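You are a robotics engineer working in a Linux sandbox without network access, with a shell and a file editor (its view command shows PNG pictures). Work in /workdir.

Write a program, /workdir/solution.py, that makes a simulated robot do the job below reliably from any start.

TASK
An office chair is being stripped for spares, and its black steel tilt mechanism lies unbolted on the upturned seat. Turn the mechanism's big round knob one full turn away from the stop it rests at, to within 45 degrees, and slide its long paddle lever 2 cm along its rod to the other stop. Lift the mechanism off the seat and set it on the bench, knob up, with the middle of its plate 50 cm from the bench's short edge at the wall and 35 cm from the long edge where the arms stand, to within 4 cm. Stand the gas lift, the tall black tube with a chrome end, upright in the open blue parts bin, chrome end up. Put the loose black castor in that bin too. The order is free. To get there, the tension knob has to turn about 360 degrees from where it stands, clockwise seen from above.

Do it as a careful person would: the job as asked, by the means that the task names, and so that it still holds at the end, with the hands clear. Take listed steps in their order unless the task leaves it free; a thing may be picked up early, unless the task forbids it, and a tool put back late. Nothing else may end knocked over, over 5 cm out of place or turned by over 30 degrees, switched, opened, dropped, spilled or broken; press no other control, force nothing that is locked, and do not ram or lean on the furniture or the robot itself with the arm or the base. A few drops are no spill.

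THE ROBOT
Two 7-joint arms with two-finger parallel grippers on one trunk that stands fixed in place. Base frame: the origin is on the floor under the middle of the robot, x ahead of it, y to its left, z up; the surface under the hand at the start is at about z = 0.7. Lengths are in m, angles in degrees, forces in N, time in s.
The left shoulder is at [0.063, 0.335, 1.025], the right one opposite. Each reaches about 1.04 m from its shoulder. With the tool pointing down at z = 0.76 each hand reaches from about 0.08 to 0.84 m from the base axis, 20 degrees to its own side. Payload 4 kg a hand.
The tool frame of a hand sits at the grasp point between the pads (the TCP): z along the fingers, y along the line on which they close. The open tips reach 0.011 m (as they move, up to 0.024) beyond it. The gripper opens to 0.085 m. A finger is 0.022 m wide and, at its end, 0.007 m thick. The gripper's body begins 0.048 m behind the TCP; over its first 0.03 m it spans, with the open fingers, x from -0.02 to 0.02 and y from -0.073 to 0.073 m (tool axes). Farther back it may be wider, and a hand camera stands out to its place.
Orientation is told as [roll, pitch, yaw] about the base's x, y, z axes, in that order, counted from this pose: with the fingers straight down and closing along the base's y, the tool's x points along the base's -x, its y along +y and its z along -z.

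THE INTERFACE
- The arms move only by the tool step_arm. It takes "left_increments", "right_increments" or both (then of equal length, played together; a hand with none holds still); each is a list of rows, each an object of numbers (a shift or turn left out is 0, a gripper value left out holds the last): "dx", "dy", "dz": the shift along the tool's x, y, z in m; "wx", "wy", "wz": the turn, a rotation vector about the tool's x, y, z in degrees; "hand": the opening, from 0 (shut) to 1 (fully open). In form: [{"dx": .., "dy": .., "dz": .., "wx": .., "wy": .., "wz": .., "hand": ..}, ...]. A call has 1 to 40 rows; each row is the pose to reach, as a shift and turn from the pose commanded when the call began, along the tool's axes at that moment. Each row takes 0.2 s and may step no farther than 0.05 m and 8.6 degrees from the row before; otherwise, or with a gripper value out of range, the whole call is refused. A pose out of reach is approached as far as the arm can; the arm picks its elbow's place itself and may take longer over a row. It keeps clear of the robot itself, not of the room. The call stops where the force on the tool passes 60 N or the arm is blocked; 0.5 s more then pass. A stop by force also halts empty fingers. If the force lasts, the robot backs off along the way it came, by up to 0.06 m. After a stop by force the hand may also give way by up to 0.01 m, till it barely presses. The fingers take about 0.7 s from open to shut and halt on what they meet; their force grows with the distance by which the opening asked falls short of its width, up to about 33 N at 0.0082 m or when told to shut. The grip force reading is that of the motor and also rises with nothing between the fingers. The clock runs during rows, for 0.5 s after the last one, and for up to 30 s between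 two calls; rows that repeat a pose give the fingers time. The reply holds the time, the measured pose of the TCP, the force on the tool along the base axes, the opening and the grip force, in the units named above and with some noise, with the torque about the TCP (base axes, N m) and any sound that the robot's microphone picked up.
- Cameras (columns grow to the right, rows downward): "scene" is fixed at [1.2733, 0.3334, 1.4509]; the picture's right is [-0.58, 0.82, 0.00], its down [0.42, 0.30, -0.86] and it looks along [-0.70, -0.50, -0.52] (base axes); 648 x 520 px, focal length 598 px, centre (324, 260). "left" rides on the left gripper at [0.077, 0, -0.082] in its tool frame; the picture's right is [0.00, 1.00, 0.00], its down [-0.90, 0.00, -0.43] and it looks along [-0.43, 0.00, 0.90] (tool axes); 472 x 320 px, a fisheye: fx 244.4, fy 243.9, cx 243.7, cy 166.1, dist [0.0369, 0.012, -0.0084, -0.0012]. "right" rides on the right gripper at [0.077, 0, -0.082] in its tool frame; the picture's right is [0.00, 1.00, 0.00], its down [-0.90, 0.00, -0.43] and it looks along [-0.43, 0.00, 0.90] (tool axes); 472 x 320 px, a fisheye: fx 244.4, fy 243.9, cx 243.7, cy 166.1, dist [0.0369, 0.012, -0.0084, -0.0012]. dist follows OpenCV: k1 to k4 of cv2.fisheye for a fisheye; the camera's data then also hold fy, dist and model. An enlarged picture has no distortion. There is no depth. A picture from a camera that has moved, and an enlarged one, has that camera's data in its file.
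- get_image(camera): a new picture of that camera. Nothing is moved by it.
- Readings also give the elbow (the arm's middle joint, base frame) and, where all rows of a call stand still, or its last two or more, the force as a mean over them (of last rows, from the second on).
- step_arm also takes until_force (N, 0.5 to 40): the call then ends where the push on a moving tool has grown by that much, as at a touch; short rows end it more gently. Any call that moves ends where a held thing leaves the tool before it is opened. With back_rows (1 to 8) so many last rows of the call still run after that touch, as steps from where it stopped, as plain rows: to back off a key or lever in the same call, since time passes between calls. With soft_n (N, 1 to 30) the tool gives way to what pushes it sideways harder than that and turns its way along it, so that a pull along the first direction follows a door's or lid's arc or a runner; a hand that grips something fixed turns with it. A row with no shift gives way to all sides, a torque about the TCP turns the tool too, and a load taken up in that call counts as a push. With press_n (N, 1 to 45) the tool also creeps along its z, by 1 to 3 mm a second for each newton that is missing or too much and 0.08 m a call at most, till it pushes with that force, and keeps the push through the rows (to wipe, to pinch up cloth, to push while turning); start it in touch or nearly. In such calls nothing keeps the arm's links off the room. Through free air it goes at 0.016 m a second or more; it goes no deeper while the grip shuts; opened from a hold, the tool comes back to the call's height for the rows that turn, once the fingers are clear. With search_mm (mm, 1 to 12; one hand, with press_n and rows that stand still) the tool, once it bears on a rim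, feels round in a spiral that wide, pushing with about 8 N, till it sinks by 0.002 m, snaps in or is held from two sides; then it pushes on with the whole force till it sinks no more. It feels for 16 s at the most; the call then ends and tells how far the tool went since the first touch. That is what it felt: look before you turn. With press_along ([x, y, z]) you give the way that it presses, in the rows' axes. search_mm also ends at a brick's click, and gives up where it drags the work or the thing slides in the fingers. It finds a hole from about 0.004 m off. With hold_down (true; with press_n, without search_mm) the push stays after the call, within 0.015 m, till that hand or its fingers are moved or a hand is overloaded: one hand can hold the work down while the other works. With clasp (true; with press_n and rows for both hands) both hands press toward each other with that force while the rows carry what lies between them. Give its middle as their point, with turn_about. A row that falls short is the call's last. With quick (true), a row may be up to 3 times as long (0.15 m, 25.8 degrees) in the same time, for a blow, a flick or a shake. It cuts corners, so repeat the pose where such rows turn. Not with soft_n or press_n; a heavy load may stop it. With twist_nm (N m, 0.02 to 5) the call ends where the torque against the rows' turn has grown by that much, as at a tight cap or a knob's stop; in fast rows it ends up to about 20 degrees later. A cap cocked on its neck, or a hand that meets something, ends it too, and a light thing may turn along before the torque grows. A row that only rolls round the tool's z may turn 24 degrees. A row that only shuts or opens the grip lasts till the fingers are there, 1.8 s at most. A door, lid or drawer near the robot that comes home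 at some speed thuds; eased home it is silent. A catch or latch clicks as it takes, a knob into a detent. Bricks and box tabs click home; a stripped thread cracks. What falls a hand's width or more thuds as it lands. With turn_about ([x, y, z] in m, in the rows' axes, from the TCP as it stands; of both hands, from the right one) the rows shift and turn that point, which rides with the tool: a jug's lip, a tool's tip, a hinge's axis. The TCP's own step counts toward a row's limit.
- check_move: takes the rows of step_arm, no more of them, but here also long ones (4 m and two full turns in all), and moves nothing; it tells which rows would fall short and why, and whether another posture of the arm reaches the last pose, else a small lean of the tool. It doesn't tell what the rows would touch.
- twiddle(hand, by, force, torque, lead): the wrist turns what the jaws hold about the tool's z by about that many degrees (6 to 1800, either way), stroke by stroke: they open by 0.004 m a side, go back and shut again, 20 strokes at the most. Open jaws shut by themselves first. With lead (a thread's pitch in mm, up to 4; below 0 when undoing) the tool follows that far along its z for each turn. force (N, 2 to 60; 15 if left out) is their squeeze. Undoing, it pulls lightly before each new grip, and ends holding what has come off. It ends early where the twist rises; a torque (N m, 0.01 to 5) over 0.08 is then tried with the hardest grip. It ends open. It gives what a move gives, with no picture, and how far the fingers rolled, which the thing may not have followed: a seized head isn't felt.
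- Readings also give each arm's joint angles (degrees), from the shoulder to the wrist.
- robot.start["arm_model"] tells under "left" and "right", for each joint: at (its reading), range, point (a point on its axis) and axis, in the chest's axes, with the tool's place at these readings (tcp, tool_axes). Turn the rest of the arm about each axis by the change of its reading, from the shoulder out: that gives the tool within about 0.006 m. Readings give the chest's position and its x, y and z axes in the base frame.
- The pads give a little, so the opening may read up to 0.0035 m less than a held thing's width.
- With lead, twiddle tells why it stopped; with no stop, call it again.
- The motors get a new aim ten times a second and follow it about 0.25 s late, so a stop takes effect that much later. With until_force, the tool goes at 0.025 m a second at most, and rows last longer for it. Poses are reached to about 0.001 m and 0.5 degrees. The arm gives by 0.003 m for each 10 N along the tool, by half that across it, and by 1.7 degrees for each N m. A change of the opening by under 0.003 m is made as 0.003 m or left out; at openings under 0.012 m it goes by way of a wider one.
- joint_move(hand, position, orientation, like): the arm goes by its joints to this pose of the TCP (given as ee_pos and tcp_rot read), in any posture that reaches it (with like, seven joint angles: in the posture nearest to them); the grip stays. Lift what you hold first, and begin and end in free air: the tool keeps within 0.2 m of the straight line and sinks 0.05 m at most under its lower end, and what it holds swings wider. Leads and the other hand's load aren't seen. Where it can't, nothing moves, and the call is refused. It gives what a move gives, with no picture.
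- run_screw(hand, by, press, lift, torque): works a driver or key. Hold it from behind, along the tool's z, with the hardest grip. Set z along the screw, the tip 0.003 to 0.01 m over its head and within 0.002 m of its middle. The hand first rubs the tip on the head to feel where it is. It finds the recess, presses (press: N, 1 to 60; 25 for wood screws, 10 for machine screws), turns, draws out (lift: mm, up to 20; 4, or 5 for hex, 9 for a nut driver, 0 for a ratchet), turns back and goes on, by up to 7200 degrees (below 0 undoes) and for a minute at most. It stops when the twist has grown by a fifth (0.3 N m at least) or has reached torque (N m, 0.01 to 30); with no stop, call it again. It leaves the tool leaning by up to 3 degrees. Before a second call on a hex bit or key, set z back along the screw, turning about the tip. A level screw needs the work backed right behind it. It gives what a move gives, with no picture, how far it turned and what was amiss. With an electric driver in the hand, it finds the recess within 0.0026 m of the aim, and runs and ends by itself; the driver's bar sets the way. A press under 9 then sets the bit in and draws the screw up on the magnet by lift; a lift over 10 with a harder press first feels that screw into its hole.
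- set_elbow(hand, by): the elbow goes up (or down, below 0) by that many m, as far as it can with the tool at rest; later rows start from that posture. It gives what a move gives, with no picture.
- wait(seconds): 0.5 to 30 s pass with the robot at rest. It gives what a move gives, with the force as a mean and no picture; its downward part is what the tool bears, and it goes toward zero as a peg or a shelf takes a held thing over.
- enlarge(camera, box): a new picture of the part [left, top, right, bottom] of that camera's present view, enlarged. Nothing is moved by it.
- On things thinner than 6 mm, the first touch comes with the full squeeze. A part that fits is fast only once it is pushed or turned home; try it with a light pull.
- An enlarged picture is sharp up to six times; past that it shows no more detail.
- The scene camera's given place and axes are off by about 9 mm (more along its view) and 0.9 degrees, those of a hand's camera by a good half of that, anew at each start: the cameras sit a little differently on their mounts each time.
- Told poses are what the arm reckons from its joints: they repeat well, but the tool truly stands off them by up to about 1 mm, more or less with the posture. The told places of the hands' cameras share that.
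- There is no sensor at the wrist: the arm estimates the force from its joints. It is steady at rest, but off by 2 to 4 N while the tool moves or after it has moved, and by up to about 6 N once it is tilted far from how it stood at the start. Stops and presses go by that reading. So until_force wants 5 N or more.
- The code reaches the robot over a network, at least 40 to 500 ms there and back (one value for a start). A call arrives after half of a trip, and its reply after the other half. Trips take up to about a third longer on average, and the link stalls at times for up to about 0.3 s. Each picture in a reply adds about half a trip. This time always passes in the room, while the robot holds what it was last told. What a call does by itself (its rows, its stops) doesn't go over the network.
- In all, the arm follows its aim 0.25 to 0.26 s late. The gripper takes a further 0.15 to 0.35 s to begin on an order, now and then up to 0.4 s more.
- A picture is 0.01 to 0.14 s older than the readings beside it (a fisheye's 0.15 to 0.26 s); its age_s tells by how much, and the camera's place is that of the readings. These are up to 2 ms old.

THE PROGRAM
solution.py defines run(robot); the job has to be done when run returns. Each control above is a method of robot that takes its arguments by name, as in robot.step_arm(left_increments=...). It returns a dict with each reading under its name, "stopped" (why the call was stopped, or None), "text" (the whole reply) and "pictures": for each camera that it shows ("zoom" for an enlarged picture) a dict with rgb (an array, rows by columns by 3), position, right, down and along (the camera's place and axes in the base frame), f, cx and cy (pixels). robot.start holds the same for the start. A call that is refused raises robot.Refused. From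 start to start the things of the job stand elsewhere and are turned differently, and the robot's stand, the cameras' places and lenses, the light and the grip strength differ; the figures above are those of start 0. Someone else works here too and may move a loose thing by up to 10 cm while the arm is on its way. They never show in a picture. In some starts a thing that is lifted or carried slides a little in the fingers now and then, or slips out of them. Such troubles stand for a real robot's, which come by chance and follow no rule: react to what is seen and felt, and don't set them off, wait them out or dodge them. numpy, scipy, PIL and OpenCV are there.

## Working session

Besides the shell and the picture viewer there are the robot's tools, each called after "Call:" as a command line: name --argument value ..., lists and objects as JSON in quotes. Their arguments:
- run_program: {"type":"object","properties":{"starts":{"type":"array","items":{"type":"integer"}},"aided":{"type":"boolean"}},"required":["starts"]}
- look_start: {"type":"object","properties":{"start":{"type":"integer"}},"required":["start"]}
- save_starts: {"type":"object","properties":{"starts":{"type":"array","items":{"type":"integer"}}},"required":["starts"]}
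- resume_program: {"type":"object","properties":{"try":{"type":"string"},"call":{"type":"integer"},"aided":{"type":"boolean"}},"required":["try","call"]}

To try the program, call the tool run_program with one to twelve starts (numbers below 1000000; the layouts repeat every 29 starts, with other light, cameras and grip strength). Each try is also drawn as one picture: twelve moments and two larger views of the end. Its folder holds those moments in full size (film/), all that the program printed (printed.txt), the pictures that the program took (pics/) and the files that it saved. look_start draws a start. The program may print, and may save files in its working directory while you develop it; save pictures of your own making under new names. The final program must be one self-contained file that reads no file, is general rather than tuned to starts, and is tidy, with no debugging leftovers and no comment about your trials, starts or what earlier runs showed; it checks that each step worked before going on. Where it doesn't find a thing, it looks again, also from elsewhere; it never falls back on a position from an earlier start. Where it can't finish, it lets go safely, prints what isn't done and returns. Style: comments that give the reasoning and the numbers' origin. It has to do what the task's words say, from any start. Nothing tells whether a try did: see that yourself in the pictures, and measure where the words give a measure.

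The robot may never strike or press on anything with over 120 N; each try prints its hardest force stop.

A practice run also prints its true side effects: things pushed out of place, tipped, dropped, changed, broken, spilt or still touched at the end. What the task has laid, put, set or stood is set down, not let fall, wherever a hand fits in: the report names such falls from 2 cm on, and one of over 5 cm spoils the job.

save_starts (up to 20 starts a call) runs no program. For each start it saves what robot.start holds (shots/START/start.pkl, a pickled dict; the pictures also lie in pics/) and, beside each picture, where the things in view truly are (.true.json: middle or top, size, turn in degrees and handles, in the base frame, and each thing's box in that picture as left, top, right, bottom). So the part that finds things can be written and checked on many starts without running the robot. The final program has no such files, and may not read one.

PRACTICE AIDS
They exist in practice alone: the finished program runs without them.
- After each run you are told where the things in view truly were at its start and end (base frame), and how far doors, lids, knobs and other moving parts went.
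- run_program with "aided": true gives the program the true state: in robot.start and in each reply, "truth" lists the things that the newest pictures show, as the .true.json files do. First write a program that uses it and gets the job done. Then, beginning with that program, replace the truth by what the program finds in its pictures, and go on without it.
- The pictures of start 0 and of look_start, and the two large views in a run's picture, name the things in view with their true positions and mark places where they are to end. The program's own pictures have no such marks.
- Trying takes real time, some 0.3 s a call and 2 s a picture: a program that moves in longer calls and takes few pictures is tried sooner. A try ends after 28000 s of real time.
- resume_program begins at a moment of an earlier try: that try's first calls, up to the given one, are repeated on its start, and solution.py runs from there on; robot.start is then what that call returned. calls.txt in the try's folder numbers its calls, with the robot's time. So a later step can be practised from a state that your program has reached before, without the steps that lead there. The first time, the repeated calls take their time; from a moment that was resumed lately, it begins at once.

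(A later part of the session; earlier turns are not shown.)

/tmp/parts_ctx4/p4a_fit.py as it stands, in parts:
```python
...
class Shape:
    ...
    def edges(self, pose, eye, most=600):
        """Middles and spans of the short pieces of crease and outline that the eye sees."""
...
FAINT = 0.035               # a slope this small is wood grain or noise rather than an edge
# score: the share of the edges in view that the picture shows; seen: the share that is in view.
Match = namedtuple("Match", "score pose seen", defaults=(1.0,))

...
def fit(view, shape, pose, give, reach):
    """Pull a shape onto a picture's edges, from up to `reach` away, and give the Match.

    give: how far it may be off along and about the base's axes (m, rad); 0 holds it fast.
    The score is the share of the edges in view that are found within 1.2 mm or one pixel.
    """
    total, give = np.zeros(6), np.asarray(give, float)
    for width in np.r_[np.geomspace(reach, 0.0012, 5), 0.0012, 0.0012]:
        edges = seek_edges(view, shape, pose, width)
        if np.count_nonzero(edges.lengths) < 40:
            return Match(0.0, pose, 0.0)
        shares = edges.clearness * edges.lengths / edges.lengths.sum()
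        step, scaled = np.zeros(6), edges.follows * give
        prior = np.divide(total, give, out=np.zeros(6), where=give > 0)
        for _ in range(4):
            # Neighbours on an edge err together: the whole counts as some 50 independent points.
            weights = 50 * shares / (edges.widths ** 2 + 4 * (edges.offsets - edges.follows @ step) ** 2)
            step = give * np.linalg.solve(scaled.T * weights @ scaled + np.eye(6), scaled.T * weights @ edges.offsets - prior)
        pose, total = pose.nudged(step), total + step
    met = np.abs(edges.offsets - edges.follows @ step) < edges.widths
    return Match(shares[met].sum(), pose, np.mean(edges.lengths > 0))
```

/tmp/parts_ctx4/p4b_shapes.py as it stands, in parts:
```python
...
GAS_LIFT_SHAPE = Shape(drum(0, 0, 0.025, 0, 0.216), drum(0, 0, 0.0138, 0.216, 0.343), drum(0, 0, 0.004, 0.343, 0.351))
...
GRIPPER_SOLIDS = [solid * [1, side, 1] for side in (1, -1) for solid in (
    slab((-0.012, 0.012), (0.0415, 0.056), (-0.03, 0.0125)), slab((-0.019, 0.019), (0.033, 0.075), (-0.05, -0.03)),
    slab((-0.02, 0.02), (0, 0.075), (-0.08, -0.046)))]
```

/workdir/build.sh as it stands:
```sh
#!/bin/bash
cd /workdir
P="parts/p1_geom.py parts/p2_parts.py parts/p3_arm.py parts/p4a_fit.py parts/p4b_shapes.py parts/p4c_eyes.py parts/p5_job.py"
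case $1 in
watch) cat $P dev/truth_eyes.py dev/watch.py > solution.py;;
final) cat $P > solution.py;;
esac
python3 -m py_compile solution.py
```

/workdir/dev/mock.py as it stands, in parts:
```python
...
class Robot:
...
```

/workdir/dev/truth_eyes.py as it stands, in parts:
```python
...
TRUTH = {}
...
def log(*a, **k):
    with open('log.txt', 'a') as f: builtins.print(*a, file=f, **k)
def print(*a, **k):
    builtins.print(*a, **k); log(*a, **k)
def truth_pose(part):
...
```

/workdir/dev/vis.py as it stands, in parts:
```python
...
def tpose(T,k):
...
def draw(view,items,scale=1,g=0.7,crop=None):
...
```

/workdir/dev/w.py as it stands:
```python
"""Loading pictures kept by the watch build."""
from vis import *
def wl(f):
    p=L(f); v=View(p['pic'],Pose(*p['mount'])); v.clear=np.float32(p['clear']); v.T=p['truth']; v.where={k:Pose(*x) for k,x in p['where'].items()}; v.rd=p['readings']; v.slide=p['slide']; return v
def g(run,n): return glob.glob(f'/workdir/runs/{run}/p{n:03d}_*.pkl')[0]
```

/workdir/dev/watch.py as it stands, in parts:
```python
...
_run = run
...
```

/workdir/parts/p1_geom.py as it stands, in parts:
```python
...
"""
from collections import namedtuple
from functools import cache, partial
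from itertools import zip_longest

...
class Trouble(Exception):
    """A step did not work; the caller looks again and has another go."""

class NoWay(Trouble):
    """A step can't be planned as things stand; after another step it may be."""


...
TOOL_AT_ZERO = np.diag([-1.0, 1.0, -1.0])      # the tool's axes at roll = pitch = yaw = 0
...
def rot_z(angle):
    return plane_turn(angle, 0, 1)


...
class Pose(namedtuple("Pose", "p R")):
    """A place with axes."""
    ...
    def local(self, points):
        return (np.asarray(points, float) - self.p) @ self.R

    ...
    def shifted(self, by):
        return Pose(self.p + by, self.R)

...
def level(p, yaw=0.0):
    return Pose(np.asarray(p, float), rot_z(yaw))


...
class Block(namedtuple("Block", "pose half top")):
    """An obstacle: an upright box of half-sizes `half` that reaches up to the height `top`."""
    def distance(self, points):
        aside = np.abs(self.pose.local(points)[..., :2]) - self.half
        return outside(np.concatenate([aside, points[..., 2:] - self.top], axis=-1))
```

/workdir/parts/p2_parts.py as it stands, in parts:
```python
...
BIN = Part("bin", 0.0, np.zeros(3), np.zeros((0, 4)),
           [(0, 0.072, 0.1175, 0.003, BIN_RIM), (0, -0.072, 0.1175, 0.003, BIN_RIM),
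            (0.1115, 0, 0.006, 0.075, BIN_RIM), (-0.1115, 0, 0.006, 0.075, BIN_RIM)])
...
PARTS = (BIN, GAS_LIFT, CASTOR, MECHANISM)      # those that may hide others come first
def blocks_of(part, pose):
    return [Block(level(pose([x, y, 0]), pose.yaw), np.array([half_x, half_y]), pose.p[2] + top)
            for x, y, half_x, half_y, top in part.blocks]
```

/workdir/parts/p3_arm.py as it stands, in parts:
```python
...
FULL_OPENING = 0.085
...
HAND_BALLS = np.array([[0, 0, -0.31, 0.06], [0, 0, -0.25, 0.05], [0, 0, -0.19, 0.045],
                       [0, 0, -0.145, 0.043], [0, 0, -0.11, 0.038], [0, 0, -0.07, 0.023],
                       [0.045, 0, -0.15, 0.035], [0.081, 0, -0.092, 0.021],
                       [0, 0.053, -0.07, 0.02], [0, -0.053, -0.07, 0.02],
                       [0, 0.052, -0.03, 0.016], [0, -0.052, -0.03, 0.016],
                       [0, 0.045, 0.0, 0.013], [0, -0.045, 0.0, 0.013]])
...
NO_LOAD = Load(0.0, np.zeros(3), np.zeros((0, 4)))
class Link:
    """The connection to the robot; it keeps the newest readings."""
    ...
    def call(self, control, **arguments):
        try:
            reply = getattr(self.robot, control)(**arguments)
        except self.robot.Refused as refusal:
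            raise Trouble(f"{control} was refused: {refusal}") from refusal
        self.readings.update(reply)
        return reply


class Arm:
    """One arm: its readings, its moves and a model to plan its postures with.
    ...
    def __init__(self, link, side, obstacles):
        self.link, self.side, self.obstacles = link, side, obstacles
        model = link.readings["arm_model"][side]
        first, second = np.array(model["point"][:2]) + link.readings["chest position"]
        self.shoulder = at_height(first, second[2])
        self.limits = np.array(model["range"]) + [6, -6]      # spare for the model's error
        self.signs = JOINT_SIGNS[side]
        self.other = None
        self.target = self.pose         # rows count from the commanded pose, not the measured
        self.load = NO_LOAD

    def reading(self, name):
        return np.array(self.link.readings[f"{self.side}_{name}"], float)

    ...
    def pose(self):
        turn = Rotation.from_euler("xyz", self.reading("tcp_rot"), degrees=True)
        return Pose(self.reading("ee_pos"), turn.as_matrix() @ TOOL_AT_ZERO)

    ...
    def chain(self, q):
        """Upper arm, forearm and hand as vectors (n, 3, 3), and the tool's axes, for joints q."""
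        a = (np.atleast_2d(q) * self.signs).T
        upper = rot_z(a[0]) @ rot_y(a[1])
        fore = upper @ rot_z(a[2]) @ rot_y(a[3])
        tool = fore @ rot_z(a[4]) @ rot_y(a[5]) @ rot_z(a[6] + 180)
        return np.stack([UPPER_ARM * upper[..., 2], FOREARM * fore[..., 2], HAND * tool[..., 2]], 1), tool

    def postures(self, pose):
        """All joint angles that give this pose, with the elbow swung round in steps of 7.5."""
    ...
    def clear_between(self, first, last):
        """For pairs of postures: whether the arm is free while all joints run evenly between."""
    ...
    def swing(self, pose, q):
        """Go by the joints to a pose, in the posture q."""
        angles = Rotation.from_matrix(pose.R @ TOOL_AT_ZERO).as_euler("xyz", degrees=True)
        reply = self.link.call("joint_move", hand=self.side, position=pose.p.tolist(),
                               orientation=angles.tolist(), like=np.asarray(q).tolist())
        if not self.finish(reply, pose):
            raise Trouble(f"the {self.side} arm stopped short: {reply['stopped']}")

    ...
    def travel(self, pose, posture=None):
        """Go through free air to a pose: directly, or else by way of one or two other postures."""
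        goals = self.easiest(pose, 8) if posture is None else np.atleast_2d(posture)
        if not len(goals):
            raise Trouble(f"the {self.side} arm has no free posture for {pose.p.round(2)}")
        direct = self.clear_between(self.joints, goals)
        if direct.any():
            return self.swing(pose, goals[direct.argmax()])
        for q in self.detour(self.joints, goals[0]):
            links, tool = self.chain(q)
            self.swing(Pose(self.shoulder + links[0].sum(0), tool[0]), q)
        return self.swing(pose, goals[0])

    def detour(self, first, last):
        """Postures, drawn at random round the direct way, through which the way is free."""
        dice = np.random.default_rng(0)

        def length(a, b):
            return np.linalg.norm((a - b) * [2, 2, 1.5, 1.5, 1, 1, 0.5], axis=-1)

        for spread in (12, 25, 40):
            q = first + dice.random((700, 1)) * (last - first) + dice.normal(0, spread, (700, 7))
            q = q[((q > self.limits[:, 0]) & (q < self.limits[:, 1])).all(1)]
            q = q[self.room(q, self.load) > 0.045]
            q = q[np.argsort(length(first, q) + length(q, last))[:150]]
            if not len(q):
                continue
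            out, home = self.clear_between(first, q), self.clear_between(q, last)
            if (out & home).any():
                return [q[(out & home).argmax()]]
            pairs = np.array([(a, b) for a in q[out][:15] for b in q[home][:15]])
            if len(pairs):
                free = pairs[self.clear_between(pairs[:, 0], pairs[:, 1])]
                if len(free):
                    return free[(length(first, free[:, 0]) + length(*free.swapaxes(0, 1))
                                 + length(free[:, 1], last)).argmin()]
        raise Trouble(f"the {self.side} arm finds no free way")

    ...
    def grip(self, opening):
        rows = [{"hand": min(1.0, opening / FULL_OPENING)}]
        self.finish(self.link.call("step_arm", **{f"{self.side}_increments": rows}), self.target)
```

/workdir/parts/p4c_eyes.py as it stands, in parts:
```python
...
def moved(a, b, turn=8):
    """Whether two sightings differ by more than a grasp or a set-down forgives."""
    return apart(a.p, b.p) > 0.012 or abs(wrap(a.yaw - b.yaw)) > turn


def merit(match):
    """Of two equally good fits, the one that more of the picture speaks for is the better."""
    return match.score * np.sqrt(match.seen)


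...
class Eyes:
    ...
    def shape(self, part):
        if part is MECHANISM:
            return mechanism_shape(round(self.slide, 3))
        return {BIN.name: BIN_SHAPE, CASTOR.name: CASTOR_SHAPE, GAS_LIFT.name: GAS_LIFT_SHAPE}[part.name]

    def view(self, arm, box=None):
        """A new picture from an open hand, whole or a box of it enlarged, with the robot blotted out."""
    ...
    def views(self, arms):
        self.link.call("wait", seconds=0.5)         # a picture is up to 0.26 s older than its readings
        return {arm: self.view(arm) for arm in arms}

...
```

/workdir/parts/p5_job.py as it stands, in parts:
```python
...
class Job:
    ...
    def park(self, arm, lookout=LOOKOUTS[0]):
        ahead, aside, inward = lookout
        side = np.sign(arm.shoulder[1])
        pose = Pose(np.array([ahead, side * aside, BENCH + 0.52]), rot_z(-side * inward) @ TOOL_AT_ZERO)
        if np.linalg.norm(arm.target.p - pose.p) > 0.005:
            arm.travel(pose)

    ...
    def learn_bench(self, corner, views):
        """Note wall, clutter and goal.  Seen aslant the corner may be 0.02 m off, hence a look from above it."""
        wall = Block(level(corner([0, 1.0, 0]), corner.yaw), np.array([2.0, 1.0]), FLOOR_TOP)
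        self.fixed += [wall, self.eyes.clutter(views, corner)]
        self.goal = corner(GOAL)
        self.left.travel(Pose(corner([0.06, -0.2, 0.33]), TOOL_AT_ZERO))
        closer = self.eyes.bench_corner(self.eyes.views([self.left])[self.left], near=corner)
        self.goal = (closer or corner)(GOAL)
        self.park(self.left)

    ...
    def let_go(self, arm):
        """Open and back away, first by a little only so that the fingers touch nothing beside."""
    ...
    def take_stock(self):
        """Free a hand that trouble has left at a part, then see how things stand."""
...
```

```bash
cd /workdir && grep -n -B6 -A6 "'bin'" runs/016_start53/log.txt | tail -32 | cut -c1-200 | sed 's/stopped (.*hand)//; s/ T \[[^]]*\]//' | grep -v "fit "; tail -22 runs/016_start54/log.txt | cut -c1-200
cat > /tmp/a.py <<'E'
from w import *
ims=[]
for n in (43,44,46):
    try: v=wl(g('016_start54',n))
    except Exception as e: print(e); continue
    it=[(GAS_LIFT_SHAPE,tpose(v.T,'gas'),(0,255,0)),(GAS_LIFT_SHAPE,tpose(v.T,'gas').shifted([-.082,-.038,0]),(255,0,0))]
    ims.append(draw(v,it,scale=640/v.rgb.shape[1]))
import PIL.Image as P
h=max(i.shape[0] for i in ims); P.fromarray(np.hstack([np.pad(i,((0,h-i.shape[0]),(0,0),(0,0))) for i in ims])).save('/workdir/pics/a.png')
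E
ls runs/016_start54/p04*; ./py /tmp/a.py
```

```text
1-STEP survey cpu 1 knob 0
2-    1    4.8 joint l [0.36, 0.2849, 1.2202] [0, 0, 0] F [1.0, -0.5, 1.0] w 0.085 0.0 q [-63, 13, -91, 73, 13, 107, 156] 
3:        truth {'mech': (0.874, -0.177, 0.792, -90.0, 1), 'knob': (0.0,), 'lever': (0.0,), 'bin': (0.426, -0.006, 0.762, 70.0, 0), 'gas': (0.378, -0.407, 0.872, 15.0, 0), 'cas': (0.406, 0.153, 0.727,
4-    2    6.6 joint r [0.3596, -0.2845, 1.22] [0, 0, 0] F [0.6, 1.1, -1.3] w 0.085 0.1 q [-64, 13, -92, 73, 13, 107, 156] 
5-    3    7.8 wait r [0.3597, -0.2845, 1.2198] [0, 0, 0] F [0.5, 1.2, -1.1] w 0.085 0.1 q [-64, 13, -92, 73, 13, 107, 156] 
9-    FIND bin any=1 n=2 e [ 3 -2  0] 0 cpu 1.0 
--
35-    FIND castor any=0 n=1 e [-1  0  0] 0 cpu 1.2 
36-   20   54.3 joint l [0.4373, 0.1325, 0.8551] [0, 14, -90] F [-0.5, 0.3, 2.8] w 0.085 0.1 q [19, 38, -26, 98, -150, -61, 30] 
37-   21   55.4 joint l [0.4375, 0.1368, 0.8183] [0, 14, -90] F [0.5, -1.3, 2.4] w 0.085 0.0 q [19, 41, -25, 101, -147, -56, 28] 
38-   22   56.5 joint l [0.4373, 0.1412, 0.7824] [0, 14, -90] F [1.0, -0.2, 2.8] w 0.085 0.1 q [20, 44, -23, 102, -144, -51, 25] 
39-   23   57.5 joint l [0.4367, 0.1455, 0.7457] [0, 14, -90] F [0.6, 0.4, 2.2] w 0.085 0.1 q [20, 48, -21, 104, -141, -46, 22] 
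40:        truth {'bin': (0.425, -0.009, 0.762, 71.0, 0)}
41-   24   59.7 step_ l [0.4371, 0.1458, 0.7459] [0, 14, -90] F [-0.2, -0.4, 1.4] w 0.062 32.4 q [20, 48, -21, 104, -141, -46, 22] 
42-   25   61.1 joint l [0.4367, 0.1464, 0.839] [0, 14, -90] F [0.0, -0.5, 0.9] w 0.062 32.9 q [18, 38, -26, 101, -148, -58, 30] 
43-        truth {'cas': (0.406, 0.154, 0.82, -90.0, 90)}
44-   26   62.4 joint l [0.4372, 0.1458, 0.9016] [0, 14, -90] F [1.1, 0.0, -0.8] w 0.062 32.8 q [15, 33, -29, 97, -152, -67, 34] 
45-        truth {'cas': (0.407, 0.153, 0.882, -90.0, 90)}
46-   27   64.0 joint l [0.4108, 0.011, 0.9006] [0, 14, -89] F [-0.8, 1.3, 0.8] w 0.062 32.2 q [34, 40, -25, 82, -155, -74, 24] 
  156  437.1 step_ r [0.3602, -0.2888, 1.0868] [0, 55, -98] F [-1.4, 0.4, 1.9] T [-0.16, -0.12, -0.4] w 0.0851 0.1 q [-93, 27, -74, 112, -30, 73, 111] 
STEP survey cpu 146 knob 355
  157  440.3 joint r [0.3597, -0.2846, 1.2202] [0, 0, 0] F [-1.9, 0.0, 0.2] T [0.0, -0.22, -0.09] w 0.0851 0.0 q [-61, 18, -98, 73, 19, 108, 149] 
  158  441.5 wait r [0.3599, -0.2849, 1.22] [0, 0, 0] F [-2.4, 0.6, 0.0] T [-0.11, -0.3, -0.09] w 0.0851 0.0 q [-61, 18, -98, 73, 19, 108, 149] 
      fit bin p043_left n2 score 0.49 seen 0.92 e [-2  5 -1] -2
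      fit bin p044_right n2 score 0.58 seen 0.85 e [0 3 0] 0
      fit bin p045_rightZ n1 score 0.59 seen 0.87 e [0 4 1] 0
    FIND bin any=1 n=2 e [0 4 0] 0 cpu 1.8 
      fit gas lift p043_left n101 score 0.56 seen 0.46 e [ 1 -8 -4] 0
      fit gas lift p044_right n101 score 0.48 seen 1.00 e [-83 -39  -5] 0
      fit gas lift p046_rightZ n1 score 0.53 seen 1.00 e [-82 -38  -5] 0
    FIND gas lift any=1 n=2 e [-82 -38  -4] 0 cpu 0.8 
      fit castor p043_left n4 score 0.75 seen 0.21 e [-4  8  1] 138
      fit castor p044_right n4 score 0.00 seen 0.00 e [-2  2  1] 4
      fit castor p047_leftZ n1 score 0.60 seen 0.21 e [-3  9  1] 137
    FIND castor any=1 n=2 NONE cpu 0.7 
      fit tilt mechanism p043_left n25 score 0.52 seen 1.00 e [-3  2  0] 0
      fit tilt mechanism p044_right n25 score 0.62 seen 1.00 e [-5  4  0] 1
      fit tilt mechanism p048_leftZ n1 score 0.51 seen 1.00 e [-2  3  1] 0
    FIND tilt mechanism any=1 n=2 e [-2  3  0] 0 cpu 11.2 slide 0.0200/0.02
All done.
END cpu 161
runs/016_start54/p040_rightZ.pkl
runs/016_start54/p041_left.pkl
runs/016_start54/p042_leftZ.pkl
runs/016_start54/p043_left.pkl
runs/016_start54/p044_right.pkl
runs/016_start54/p045_rightZ.pkl
runs/016_start54/p046_rightZ.pkl
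runs/016_start54/p047_leftZ.pkl
runs/016_start54/p048_leftZ.pkl
```

View /workdir/pics/a.png

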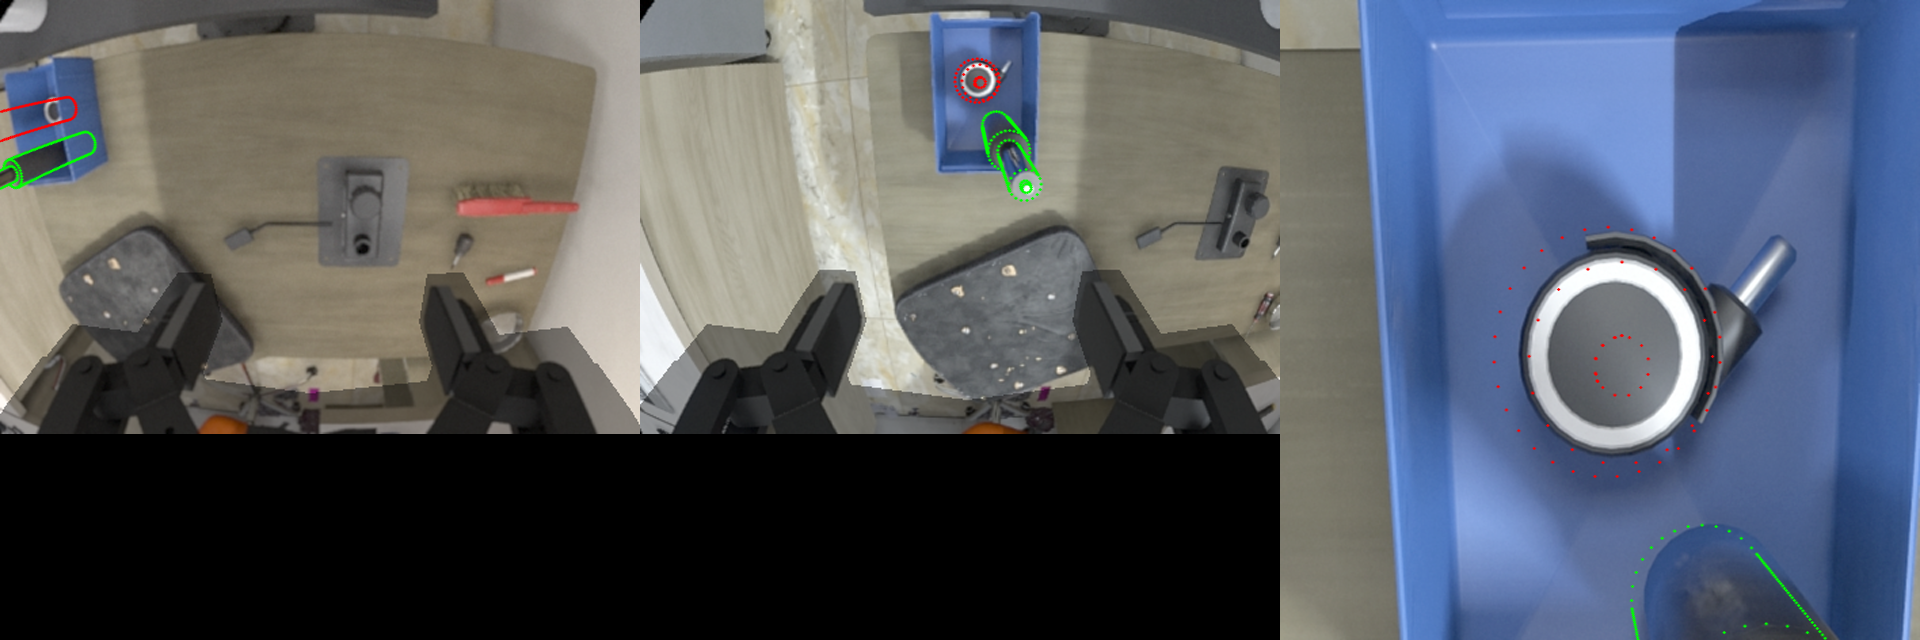

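```bash
cd /workdir && cat > /tmp/a.py <<'E'
from w import *
v=wl(g('016_start53',2)); b=tpose(v.T,'bin'); print(b.p,b.yaw, v.T['blue parts bin'])
for z,y in ((0.7824,0.1412),(0.7457,0.1455)):
    T=Pose(np.array([0.4367,y,z]),Rotation.from_euler('xyz',[0,14,-90],degrees=True).as_matrix()@TOOL_AT_ZERO)
    c=T(HAND_BALLS[:,:3]); d=np.min([bl.distance(c) for bl in blocks_of(BIN,b)],0)-HAND_BALLS[:,3]; print(d.round(3))
    for s in GRIPPER_SOLIDS:
        p=T((s[:,None]+s).reshape(-1,3)/2); print(np.min([bl.distance(p) for bl in blocks_of(BIN,b)]).round(3),end=' ')
E
./py /tmp/a.py; ls runs/016_start53/film | head -20; grep -n "^2[0-6] " runs/016_start53/calls.txt
```

```text
[ 0.426 -0.006  0.7  ] -19.38451567935783 {'name': 'blue parts bin', 'centre': [0.426, -0.006, 0.762], 'size': [0.15, 0.235, 0.125], 'yaw': 70.0, 'tilt': 0, 'foot_top_z': [0.7, 0.825], 'handles': [[0.534, -0.044, 0.765]]}
[0.198 0.15  0.099 0.061 0.039 0.034 0.101 0.117 0.054 0.022 0.062 0.027 0.069 0.039]
0.063 0.05 0.037 0.031 0.014 0.014 [0.161 0.114 0.064 0.029 0.016 0.032 0.075 0.107 0.053 0.018 0.066 0.031 0.073 0.044]
0.067 0.054 0.035 0.035 0.018 0.01 00_0s.png
01_30s.png
02_55s.png
03_75s.png
04_102s.png
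05_183s.png
06_203s.png
07_246s.png
08_288s.png
09_345s.png
10_421s.png
11_491s.png
20:20 54.3 s joint_move
21:21 55.4 s joint_move
22:22 56.5 s joint_move
23:23 57.5 s joint_move
24:24 59.7 s step_arm
25:25 61.1 s joint_move
26:26 62.4 s joint_move
```

```bash
cd /workdir
cp solution.py /tmp/sol_016.py; cat > solution.py <<'E'
import pickle
def run(robot):
    out={}
    for c in ('left','right'):
        r=robot.get_image(camera=c); out[c]=r['pictures'][c]
    out['rd']={k:v for k,v in r.items() if k!='pictures'}
    pickle.dump(out,open('held.pkl','wb'))
E
grep -n "^19[0-2] \|^16[3-5] " runs/016_start56/calls.txt
```

```text
163:163 464.9 s step_arm
164:164 466.5 s joint_move
165:165 468.1 s joint_move
190:190 526.3 s joint_move
191:191 528.2 s joint_move
192:192 529.6 s joint_move
```

Call:
resume_program --try "016_start56" --call 190 --aided true

```text
start 56: the program ran to its end; ended at 527 s after 2 calls; force stops 0; side effects: spare gas lift is still touched; picture: runs/017_start56/film.png
truly, at the start (base frame, m): tension knob middle [0.874, -0.072, 0.823], turned to 0.0 degrees (shut 0.0, open 720.0); tilt lock lever middle [0.676, -0.162, 0.776], slid to 0.0 (shut 0.0, open 0.02); tilt mechanism middle [0.874, -0.127, 0.792], turned -90.0 degrees; assembly bench top [0.638, 0.25, 0.7], turned -90.0 degrees; spare gas lift middle [0.461, -0.333, 0.872], turned -112.0 degrees; blue parts bin middle [0.41, -0.128, 0.762], turned -1.0 degrees; spare castor middle [0.406, 0.203, 0.727], turned -90.0 degrees; valve button of the spare gas lift middle [0.461, -0.333, 1.049], slid to -0.0 (shut 0.0, open 0.003)
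truly, at the end (base frame, m): tension knob middle [0.573, 0.443, 0.764], turned to 364.7 degrees (shut 0.0, open 720.0); tilt lock lever middle [0.432, 0.253, 0.721], slid to 0.02 (shut 0.0, open 0.02); tilt mechanism middle [0.601, 0.396, 0.733], turned -59.0 degrees; assembly bench top [0.638, 0.25, 0.7], turned -90.0 degrees; spare gas lift middle [0.464, -0.33, 0.981], turned -111.0 degrees; blue parts bin middle [0.41, -0.128, 0.762], turned -1.0 degrees; spare castor middle [0.403, -0.114, 0.731], turned -81.0 degrees; valve button of the spare gas lift middle [0.465, -0.329, 1.157], slid to -0.0 (shut 0.0, open 0.003)
truly, parts that move: tension knob turns from 0 (shut) to 720 (open) degrees: 0 at the start, 0 to 364.7 on the way, 364.7 at the end; tilt lock lever slides from 0 (shut) to 20 (open) mm: 0 at the start, 0 to 20 on the way, 20 at the end; valve button of the spare gas lift slides from 0 (shut) to 3 (open) mm: -0 at the start, -0 to -0 on the way, -0 at the end; spare castor wheel turns from 0 (shut) to 360 (open) degrees: 0 at the start, 0 to 0 on the way, 0 at the end
```

```bash
cd /workdir && python3 - <<'E'
p='parts/p4a_fit.py'; s=open(p).read()
s=s.replace('''# score: the share of the edges in view that the picture shows; seen: the share that is in view.
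Match = namedtuple("Match", "score pose seen", defaults=(1.0,))''','''# score: the share of the edges in view that the picture shows; seen, pieces: the share and the
# number of the edges' pieces that are in view.
Match = namedtuple("Match", "score pose seen pieces", defaults=(0.0, 0))''')
s=s.replace("return Match(0.0, pose, 0.0)","return Match(0.0, pose)")
s=s.replace("return Match(shares[met].sum(), pose, np.mean(edges.lengths > 0))","return Match(shares[met].sum(), pose, np.mean(edges.lengths > 0), np.count_nonzero(edges.lengths))")
open(p,'w').write(s)
p='parts/p4c_eyes.py'; s=open(p).read()
s=s.replace("return match.score * np.sqrt(match.seen)","return match.score * np.sqrt(match.pieces)")
open(p,'w').write(s)
p='parts/p3_arm.py'; s=open(p).read()
s=s.replace("[0, 0, -0.11, 0.038]","[0, 0, -0.1, 0.042]")
open(p,'w').write(s)
E
./build.sh watch; head -5 runs/016_start59/log.txt | cut -c1-200
cat > /tmp/a.py <<'E'
import sys,pickle,numpy as np
sys.path.insert(0,'/workdir'); import solution as S, mock
from tab import truth
np.set_printoptions(precision=0,suppress=True,linewidth=200)
S.Link.call=S._call; S.log=lambda *a,**k:None
class E:
    def __init__(s,l,a): s.where={}
S.Eyes=E
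for n in list(range(0,40,3))+[1,2]:
  out=[]
  for yaw in (0,30,45,60):
    R=mock.Robot(n); J=S.Job(R); R.job=J; J.park(J.left); J.park(J.right); q0=J.left.joints
    c=S.level(np.array(S.TRUTH['assembly bench']['top'])+[-0.39,0.65,0])
    J.fixed+=[S.Block(S.level(c([0,1.0,0])),np.array([2.,1]),3)]
    seq=[]; jm=R.joint_move
    def f(**k): seq.append(np.array(k['like'])); return jm(**k)
    R.joint_move=f
    J.left.travel(S.Pose(c([0.06,-0.2,0.33]),S.rot_z(yaw)@S.TOOL_AT_ZERO))
    out.append(f'{yaw}: {len(seq)} {seq[-1]}')
  print(n,q0,' | '.join(out))
E
./py /tmp/a.py
```

```text
STEP survey cpu 1 knob 0
    1    5.0 joint l [0.3597, 0.2855, 1.2201] [0, 0, 0] F [0.3, -0.5, -0.8] T [0.16, 0.11, -0.29] w 0.0852 0.0 q [-61, 18, -97, 73, 18, 109, 149] 
        truth {'mech': (0.874, -0.177, 0.792, -90.0, 1), 'knob': (0.0,), 'lever': (0.0,), 'bin': (0.449, -0.128, 0.762, 20.0, 0), 'gas': (0.532, -0.324, 0.872, 149.0, 0), 'cas': (0.406, 0.153, 0.727, 
    2   12.3 joint r [0.36, -0.2844, 1.22] [0, 0, 0] F [1.3, -0.1, -2.3] T [-0.02, 0.44, 0.1] w 0.0852 0.1 q [-61, 18, -97, 73, 19, 109, 149] 
    3   13.5 wait r [0.36, -0.2843, 1.22] [0, 0, 0] F [1.2, -0.2, -2.4] T [0.0, 0.42, 0.1] w 0.0852 0.0 q [-61, 18, -97, 73, 18, 109, 149] 
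0 [-71.  12. -99.  74.  12. 107. 155.] 0: 1 [ -98.   56. -114.   99.   51.  104.  166.] | 30: 1 [-105.   28.  -85.   99.   28.   79.  165.] | 45: 1 [-103.   23.  -77.   99.   23.   77.  156.] | 60: 1 [-99.  18. -68.  99.  18.  74. 147.]
3 [-71.  12. -99.  74.  12. 107. 155.] 0: 1 [ -98.   56. -114.   99.   51.  104.  166.] | 30: 1 [-105.   28.  -85.   99.   28.   79.  165.] | 45: 1 [-99.  18. -68.  99.  18.  74. 162.] | 60: 1 [-99.  18. -68.  99.  18.  74. 147.]
6 [ -72.   12. -100.   74.   12.  107.  155.] 0: 1 [-107.   55. -118.  104.   48.  103.  169.] | 30: 1 [-118.   31.  -98.  104.   31.   82.  164.] | 45: 1 [-117.   16.  -80.  104.   17.   74.  168.] | 60: 1 [-112.   12.  -69.  104.   11.   72.  160.]
9 [-71.  12. -99.  74.  12. 107. 155.] 0: 1 [-107.   55. -118.  104.   48.  103.  169.] | 30: 1 [-118.   31.  -98.  104.   31.   82.  164.] | 45: 1 [-117.   16.  -80.  104.   17.   74.  168.] | 60: 1 [-112.   12.  -69.  104.   11.   72.  160.]
12 [-72.  12. -99.  74.  12. 107. 155.] 0: 1 [-107.   55. -118.  104.   48.  103.  169.] | 30: 1 [-118.   31.  -98.  104.   31.   82.  164.] | 45: 1 [-117.   16.  -80.  104.   17.   74.  168.] | 60: 1 [-112.   12.  -69.  104.   11.   72.  160.]
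15 [-71.  12. -99.  74.  12. 107. 155.] 0: 1 [ -82.   12.  -29.   98.    6.   72. -128.] | 30: 1 [-114.   38.  -94.   98.   38.   87.  166.] | 45: 1 [-111.   23.  -75.   98.   23.   77.  167.] | 60: 1 [-107.   19.  -64.   98.   18.   75.  159.]
18 [-75.   8. -96.  74.   8. 106. 161.] 0: 3 [ -98.   23.  -53.   90. -162.  -76.   43.] | 30: 1 [-110.   44.  -93.   90.   44.   92.  168.] | 45: 1 [-108.   31.  -73.   90.   30.   81.  167.] | 60: 1 [-104.   26.  -64.   90.   24.   79.  158.]
21 [-74.   8. -96.  74.   8. 106. 161.] 0: 1 [ -82.   12.  -29.   98.    6.   72. -128.] | 30: 1 [-114.   38.  -94.   98.   38.   87.  166.] | 45: 1 [-111.   23.  -75.   98.   23.   77.  167.] | 60: 1 [-107.   19.  -64.   98.   18.   75.  159.]
24 [-71.  12. -99.  74.  12. 107. 155.] 0: 3 [ -92.   21.  -56.   93. -162.  -76.   33.] | 30: 1 [-103.   34.  -83.   93.   34.   84.  167.] | 45: 1 [-98.  25. -67.  93.  24.  78. 162.] | 60: 1 [-98.  25. -67.  93.  24.  78. 147.]
27 [-75.   8. -96.  74.   8. 106. 161.] 0: 3 [ -93.   29.  -59.   85. -155.  -80.   33.] | 30: 1 [-100.   41.  -83.   85.   40.   89.  169.] | 45: 1 [-93.  29. -59.  85.  25.  80. 168.] | 60: 1 [-93.  29. -59.  85.  25.  80. 153.]
30 [-72.  12. -99.  74.  12. 107. 155.] 0: 3 [ -92.   21.  -56.   93. -162.  -76.   33.] | 30: 1 [-103.   34.  -83.   93.   34.   84.  167.] | 45: 1 [-98.  25. -67.  93.  24.  78. 162.] | 60: 1 [-98.  25. -67.  93.  24.  78. 147.]
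33 [-74.   8. -96.  74.   8. 106. 161.] 0: 1 [ -91.   52. -106.   93.   51.  101.  168.] | 30: 1 [-88.  25. -68.  93.  24.  78. 167.] | 45: 1 [-88.  25. -68.  93.  24.  78. 152.] | 60: 1 [-83.  21. -57.  93.  18.  76. 143.]
36 [-72.  12. -99.  74.  12. 107. 155.] 0: 3 [ -92.   21.  -56.   93. -162.  -76.   33.] | 30: 1 [-103.   34.  -83.   93.   34.   84.  167.] | 45: 1 [-98.  25. -67.  93.  24.  78. 162.] | 60: 1 [-98.  25. -67.  93.  24.  78. 147.]
39 [-71.  12. -99.  74.  12. 107. 155.] 0: 3 [ -92.   21.  -56.   93. -162.  -76.   33.] | 30: 1 [-103.   34.  -83.   93.   34.   84.  167.] | 45: 1 [-98.  25. -67.  93.  24.  78. 162.] | 60: 1 [-98.  25. -67.  93.  24.  78. 147.]
1 [-72.  12. -99.  75.  12. 107. 155.] 0: 3 [ -92.   21.  -56.   93. -162.  -76.   33.] | 30: 1 [-103.   34.  -83.   93.   34.   84.  167.] | 45: 1 [-98.  25. -67.  93.  24.  78. 162.] | 60: 1 [-98.  25. -67.  93.  24.  78. 147.]
2 [-71.  12. -99.  74.  12. 107. 155.] 0: 3 [ -86.   28.  -60.   87. -156.  -79.   24.] | 30: 1 [-89.  32. -70.  87.  30.  82. 168.] | 45: 1 [-89.  32. -70.  87.  30.  82. 153.] | 60: 1 [-86.  28. -60.  87.  24.  79. 144.]
```

```bash
cd /workdir && python3 - <<'E'
p='parts/p1_geom.py'; s=open(p).read()
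s=s.replace('''class NoWay(Trouble):''','''class Refusal(Trouble):
    """The robot would not make a move; nothing has moved."""


class NoWay(Trouble):''')
open(p,'w').write(s)
p='parts/p3_arm.py'; s=open(p).read()
s=s.replace('raise Trouble(f"{control} was refused','raise Refusal(f"{control} was refused')
s=s.replace('''        direct = self.clear_between(self.joints, goals)
        if direct.any():
            return self.swing(pose, goals[direct.argmax()])
        for q in self.detour(self.joints, goals[0]):
            links, tool = self.chain(q)
            self.swing(Pose(self.shoulder + links[0].sum(0), tool[0]), q)
        return self.swing(pose, goals[0])
''','''        for q in goals[self.clear_between(self.joints, goals)]:
            with suppress(Refusal):
                return self.swing(pose, q)
        for _ in range(4):
            with suppress(Refusal):
                for q in self.detour(self.joints, goals[0]):
                    links, tool = self.chain(q)
                    self.swing(Pose(self.shoulder + links[0].sum(0), tool[0]), q)
                return self.swing(pose, goals[0])
        raise Trouble(f"the {self.side} arm is refused every way to {pose.p.round(2)}")
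''')
s=s.replace('''        dice = np.random.default_rng(0)

        def length''','''        def length''')
s=s.replace('''            q = first + dice.random((700, 1)) * (last - first) + dice.normal(0, spread, (700, 7))
''','''            q = first + self.dice.random((700, 1)) * (last - first) + self.dice.normal(0, spread, (700, 7))
''')
s=s.replace('''        self.load = NO_LOAD

    def reading''','''        self.load = NO_LOAD
        self.dice = np.random.default_rng(0)

    def reading''')
open(p,'w').write(s)
p='parts/p1_geom.py'; s=open(p).read()
s=s.replace("from collections import namedtuple\n","from collections import namedtuple\nfrom contextlib import suppress\n")
open(p,'w').write(s)
p='parts/p5_job.py'; s=open(p).read()
s=s.replace("self.left.travel(Pose(corner([0.06, -0.2, 0.33]), TOOL_AT_ZERO))","self.left.travel(Pose(corner([0.06, -0.2, 0.33]), rot_z(60) @ TOOL_AT_ZERO))")
open(p,'w').write(s)
E
cat > dev/drop.py <<'E'


# ---- dev only: stage a fall by opening the jaws on the way, to practise the recovery
import os
DROP = dict(DROP_PLAN)
_follow = Arm.follow
_dice = None
def d_follow(self, poses, postures):
    job = JOB[0]; part = job.in_hand
    if self.load is NO_LOAD or part is None or part.name not in DROP or len(poses) < 6:
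        return _follow(self, poses, postures)
    lo, hi = DROP.pop(part.name)
    z = np.array([p.p[2] for p in poses]); top = np.flatnonzero(z > z.max() - 0.004)
    _follow(self, poses[:top[0] + 1], postures[:top[0] + 1])
    self.link.call('wait', seconds=0.5); job.eyes.view(self)
    k = top[0] + int(round(_dice.uniform(lo, hi) * (top[-1] - top[0])))
    _follow(self, poses[top[0] + 1:k + 1], postures[top[0] + 1:k + 1])
    d = self.target.local(poses[min(k + 1, len(poses) - 1)].p); d = d / max(np.linalg.norm(d), 1e-6) * _dice.uniform(0.002, 0.012)
    log('STAGED DROP', part.name, k - top[0], 'of', top[-1] - top[0], np.linalg.norm(d).round(3))
    w = (self.opening + 0.006) / FULL_OPENING
    r = self.link.call('step_arm', **{self.side + '_increments': [dict(dx=d[0] * i, dy=d[1] * i, dz=d[2] * i, hand=w) for i in range(1, 6)]})
    self.target = self.pose
    self.grip(0.0)
    raise Trouble('staged drop')
Arm.follow = d_follow
JOB = []
_init = Job.__init__
def d_init(self, robot):
    JOB.append(self); _init(self, robot)
Job.__init__ = d_init
def run(robot):
    global _dice
    for t in robot.start.get('truth') or []: TRUTH[t['name']] = t
    _dice = np.random.default_rng(int(abs(robot.start['pictures']['left']['rgb'].astype(int).sum())))
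    if not ONLY_LOOK:
        _run(robot); log(f'END cpu {time.process_time():.0f}'); return
    job = Job(robot); job.take_stock()
    for do in ONLY_LOOK:
        try: getattr(job, do)()
        except Trouble as e: print(e)
        if job.at_work:
            job.link.call('wait', seconds=3); job.let_go(job.at_work[0])
        job.in_hand = None
        for a in job.arms: job.park(a)
        v = job.eyes.views(job.arms); log('AFTER', do, [x.tag for x in v.values()], {k: x for k, x in TRUTH.items()})
        for part in PARTS:
            t = truth_pose(part)
            if t is not None: job.where[part.name] = t
    log('END')
E
cat > build.sh <<'E'
#!/bin/bash
cd /workdir
P="parts/p1_geom.py parts/p2_parts.py parts/p3_arm.py parts/p4a_fit.py parts/p4b_shapes.py parts/p4c_eyes.py parts/p5_job.py"
case $1 in
watch) cat $P dev/truth_eyes.py dev/watch.py > solution.py;;
drop) (cat $P dev/truth_eyes.py dev/watch.py; echo "DROP_PLAN = $2"; echo "ONLY_LOOK = $3"; cat dev/drop.py) > solution.py;;
final) cat $P > solution.py;;
esac
python3 -m py_compile solution.py
E
./build.sh drop "{'castor':(0,1),'tilt mechanism':(0.25,0.6),'gas lift':(0,1)}" "['bin_castor','move_mechanism','bin_gas_lift']"
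```

```text
(no output)
```

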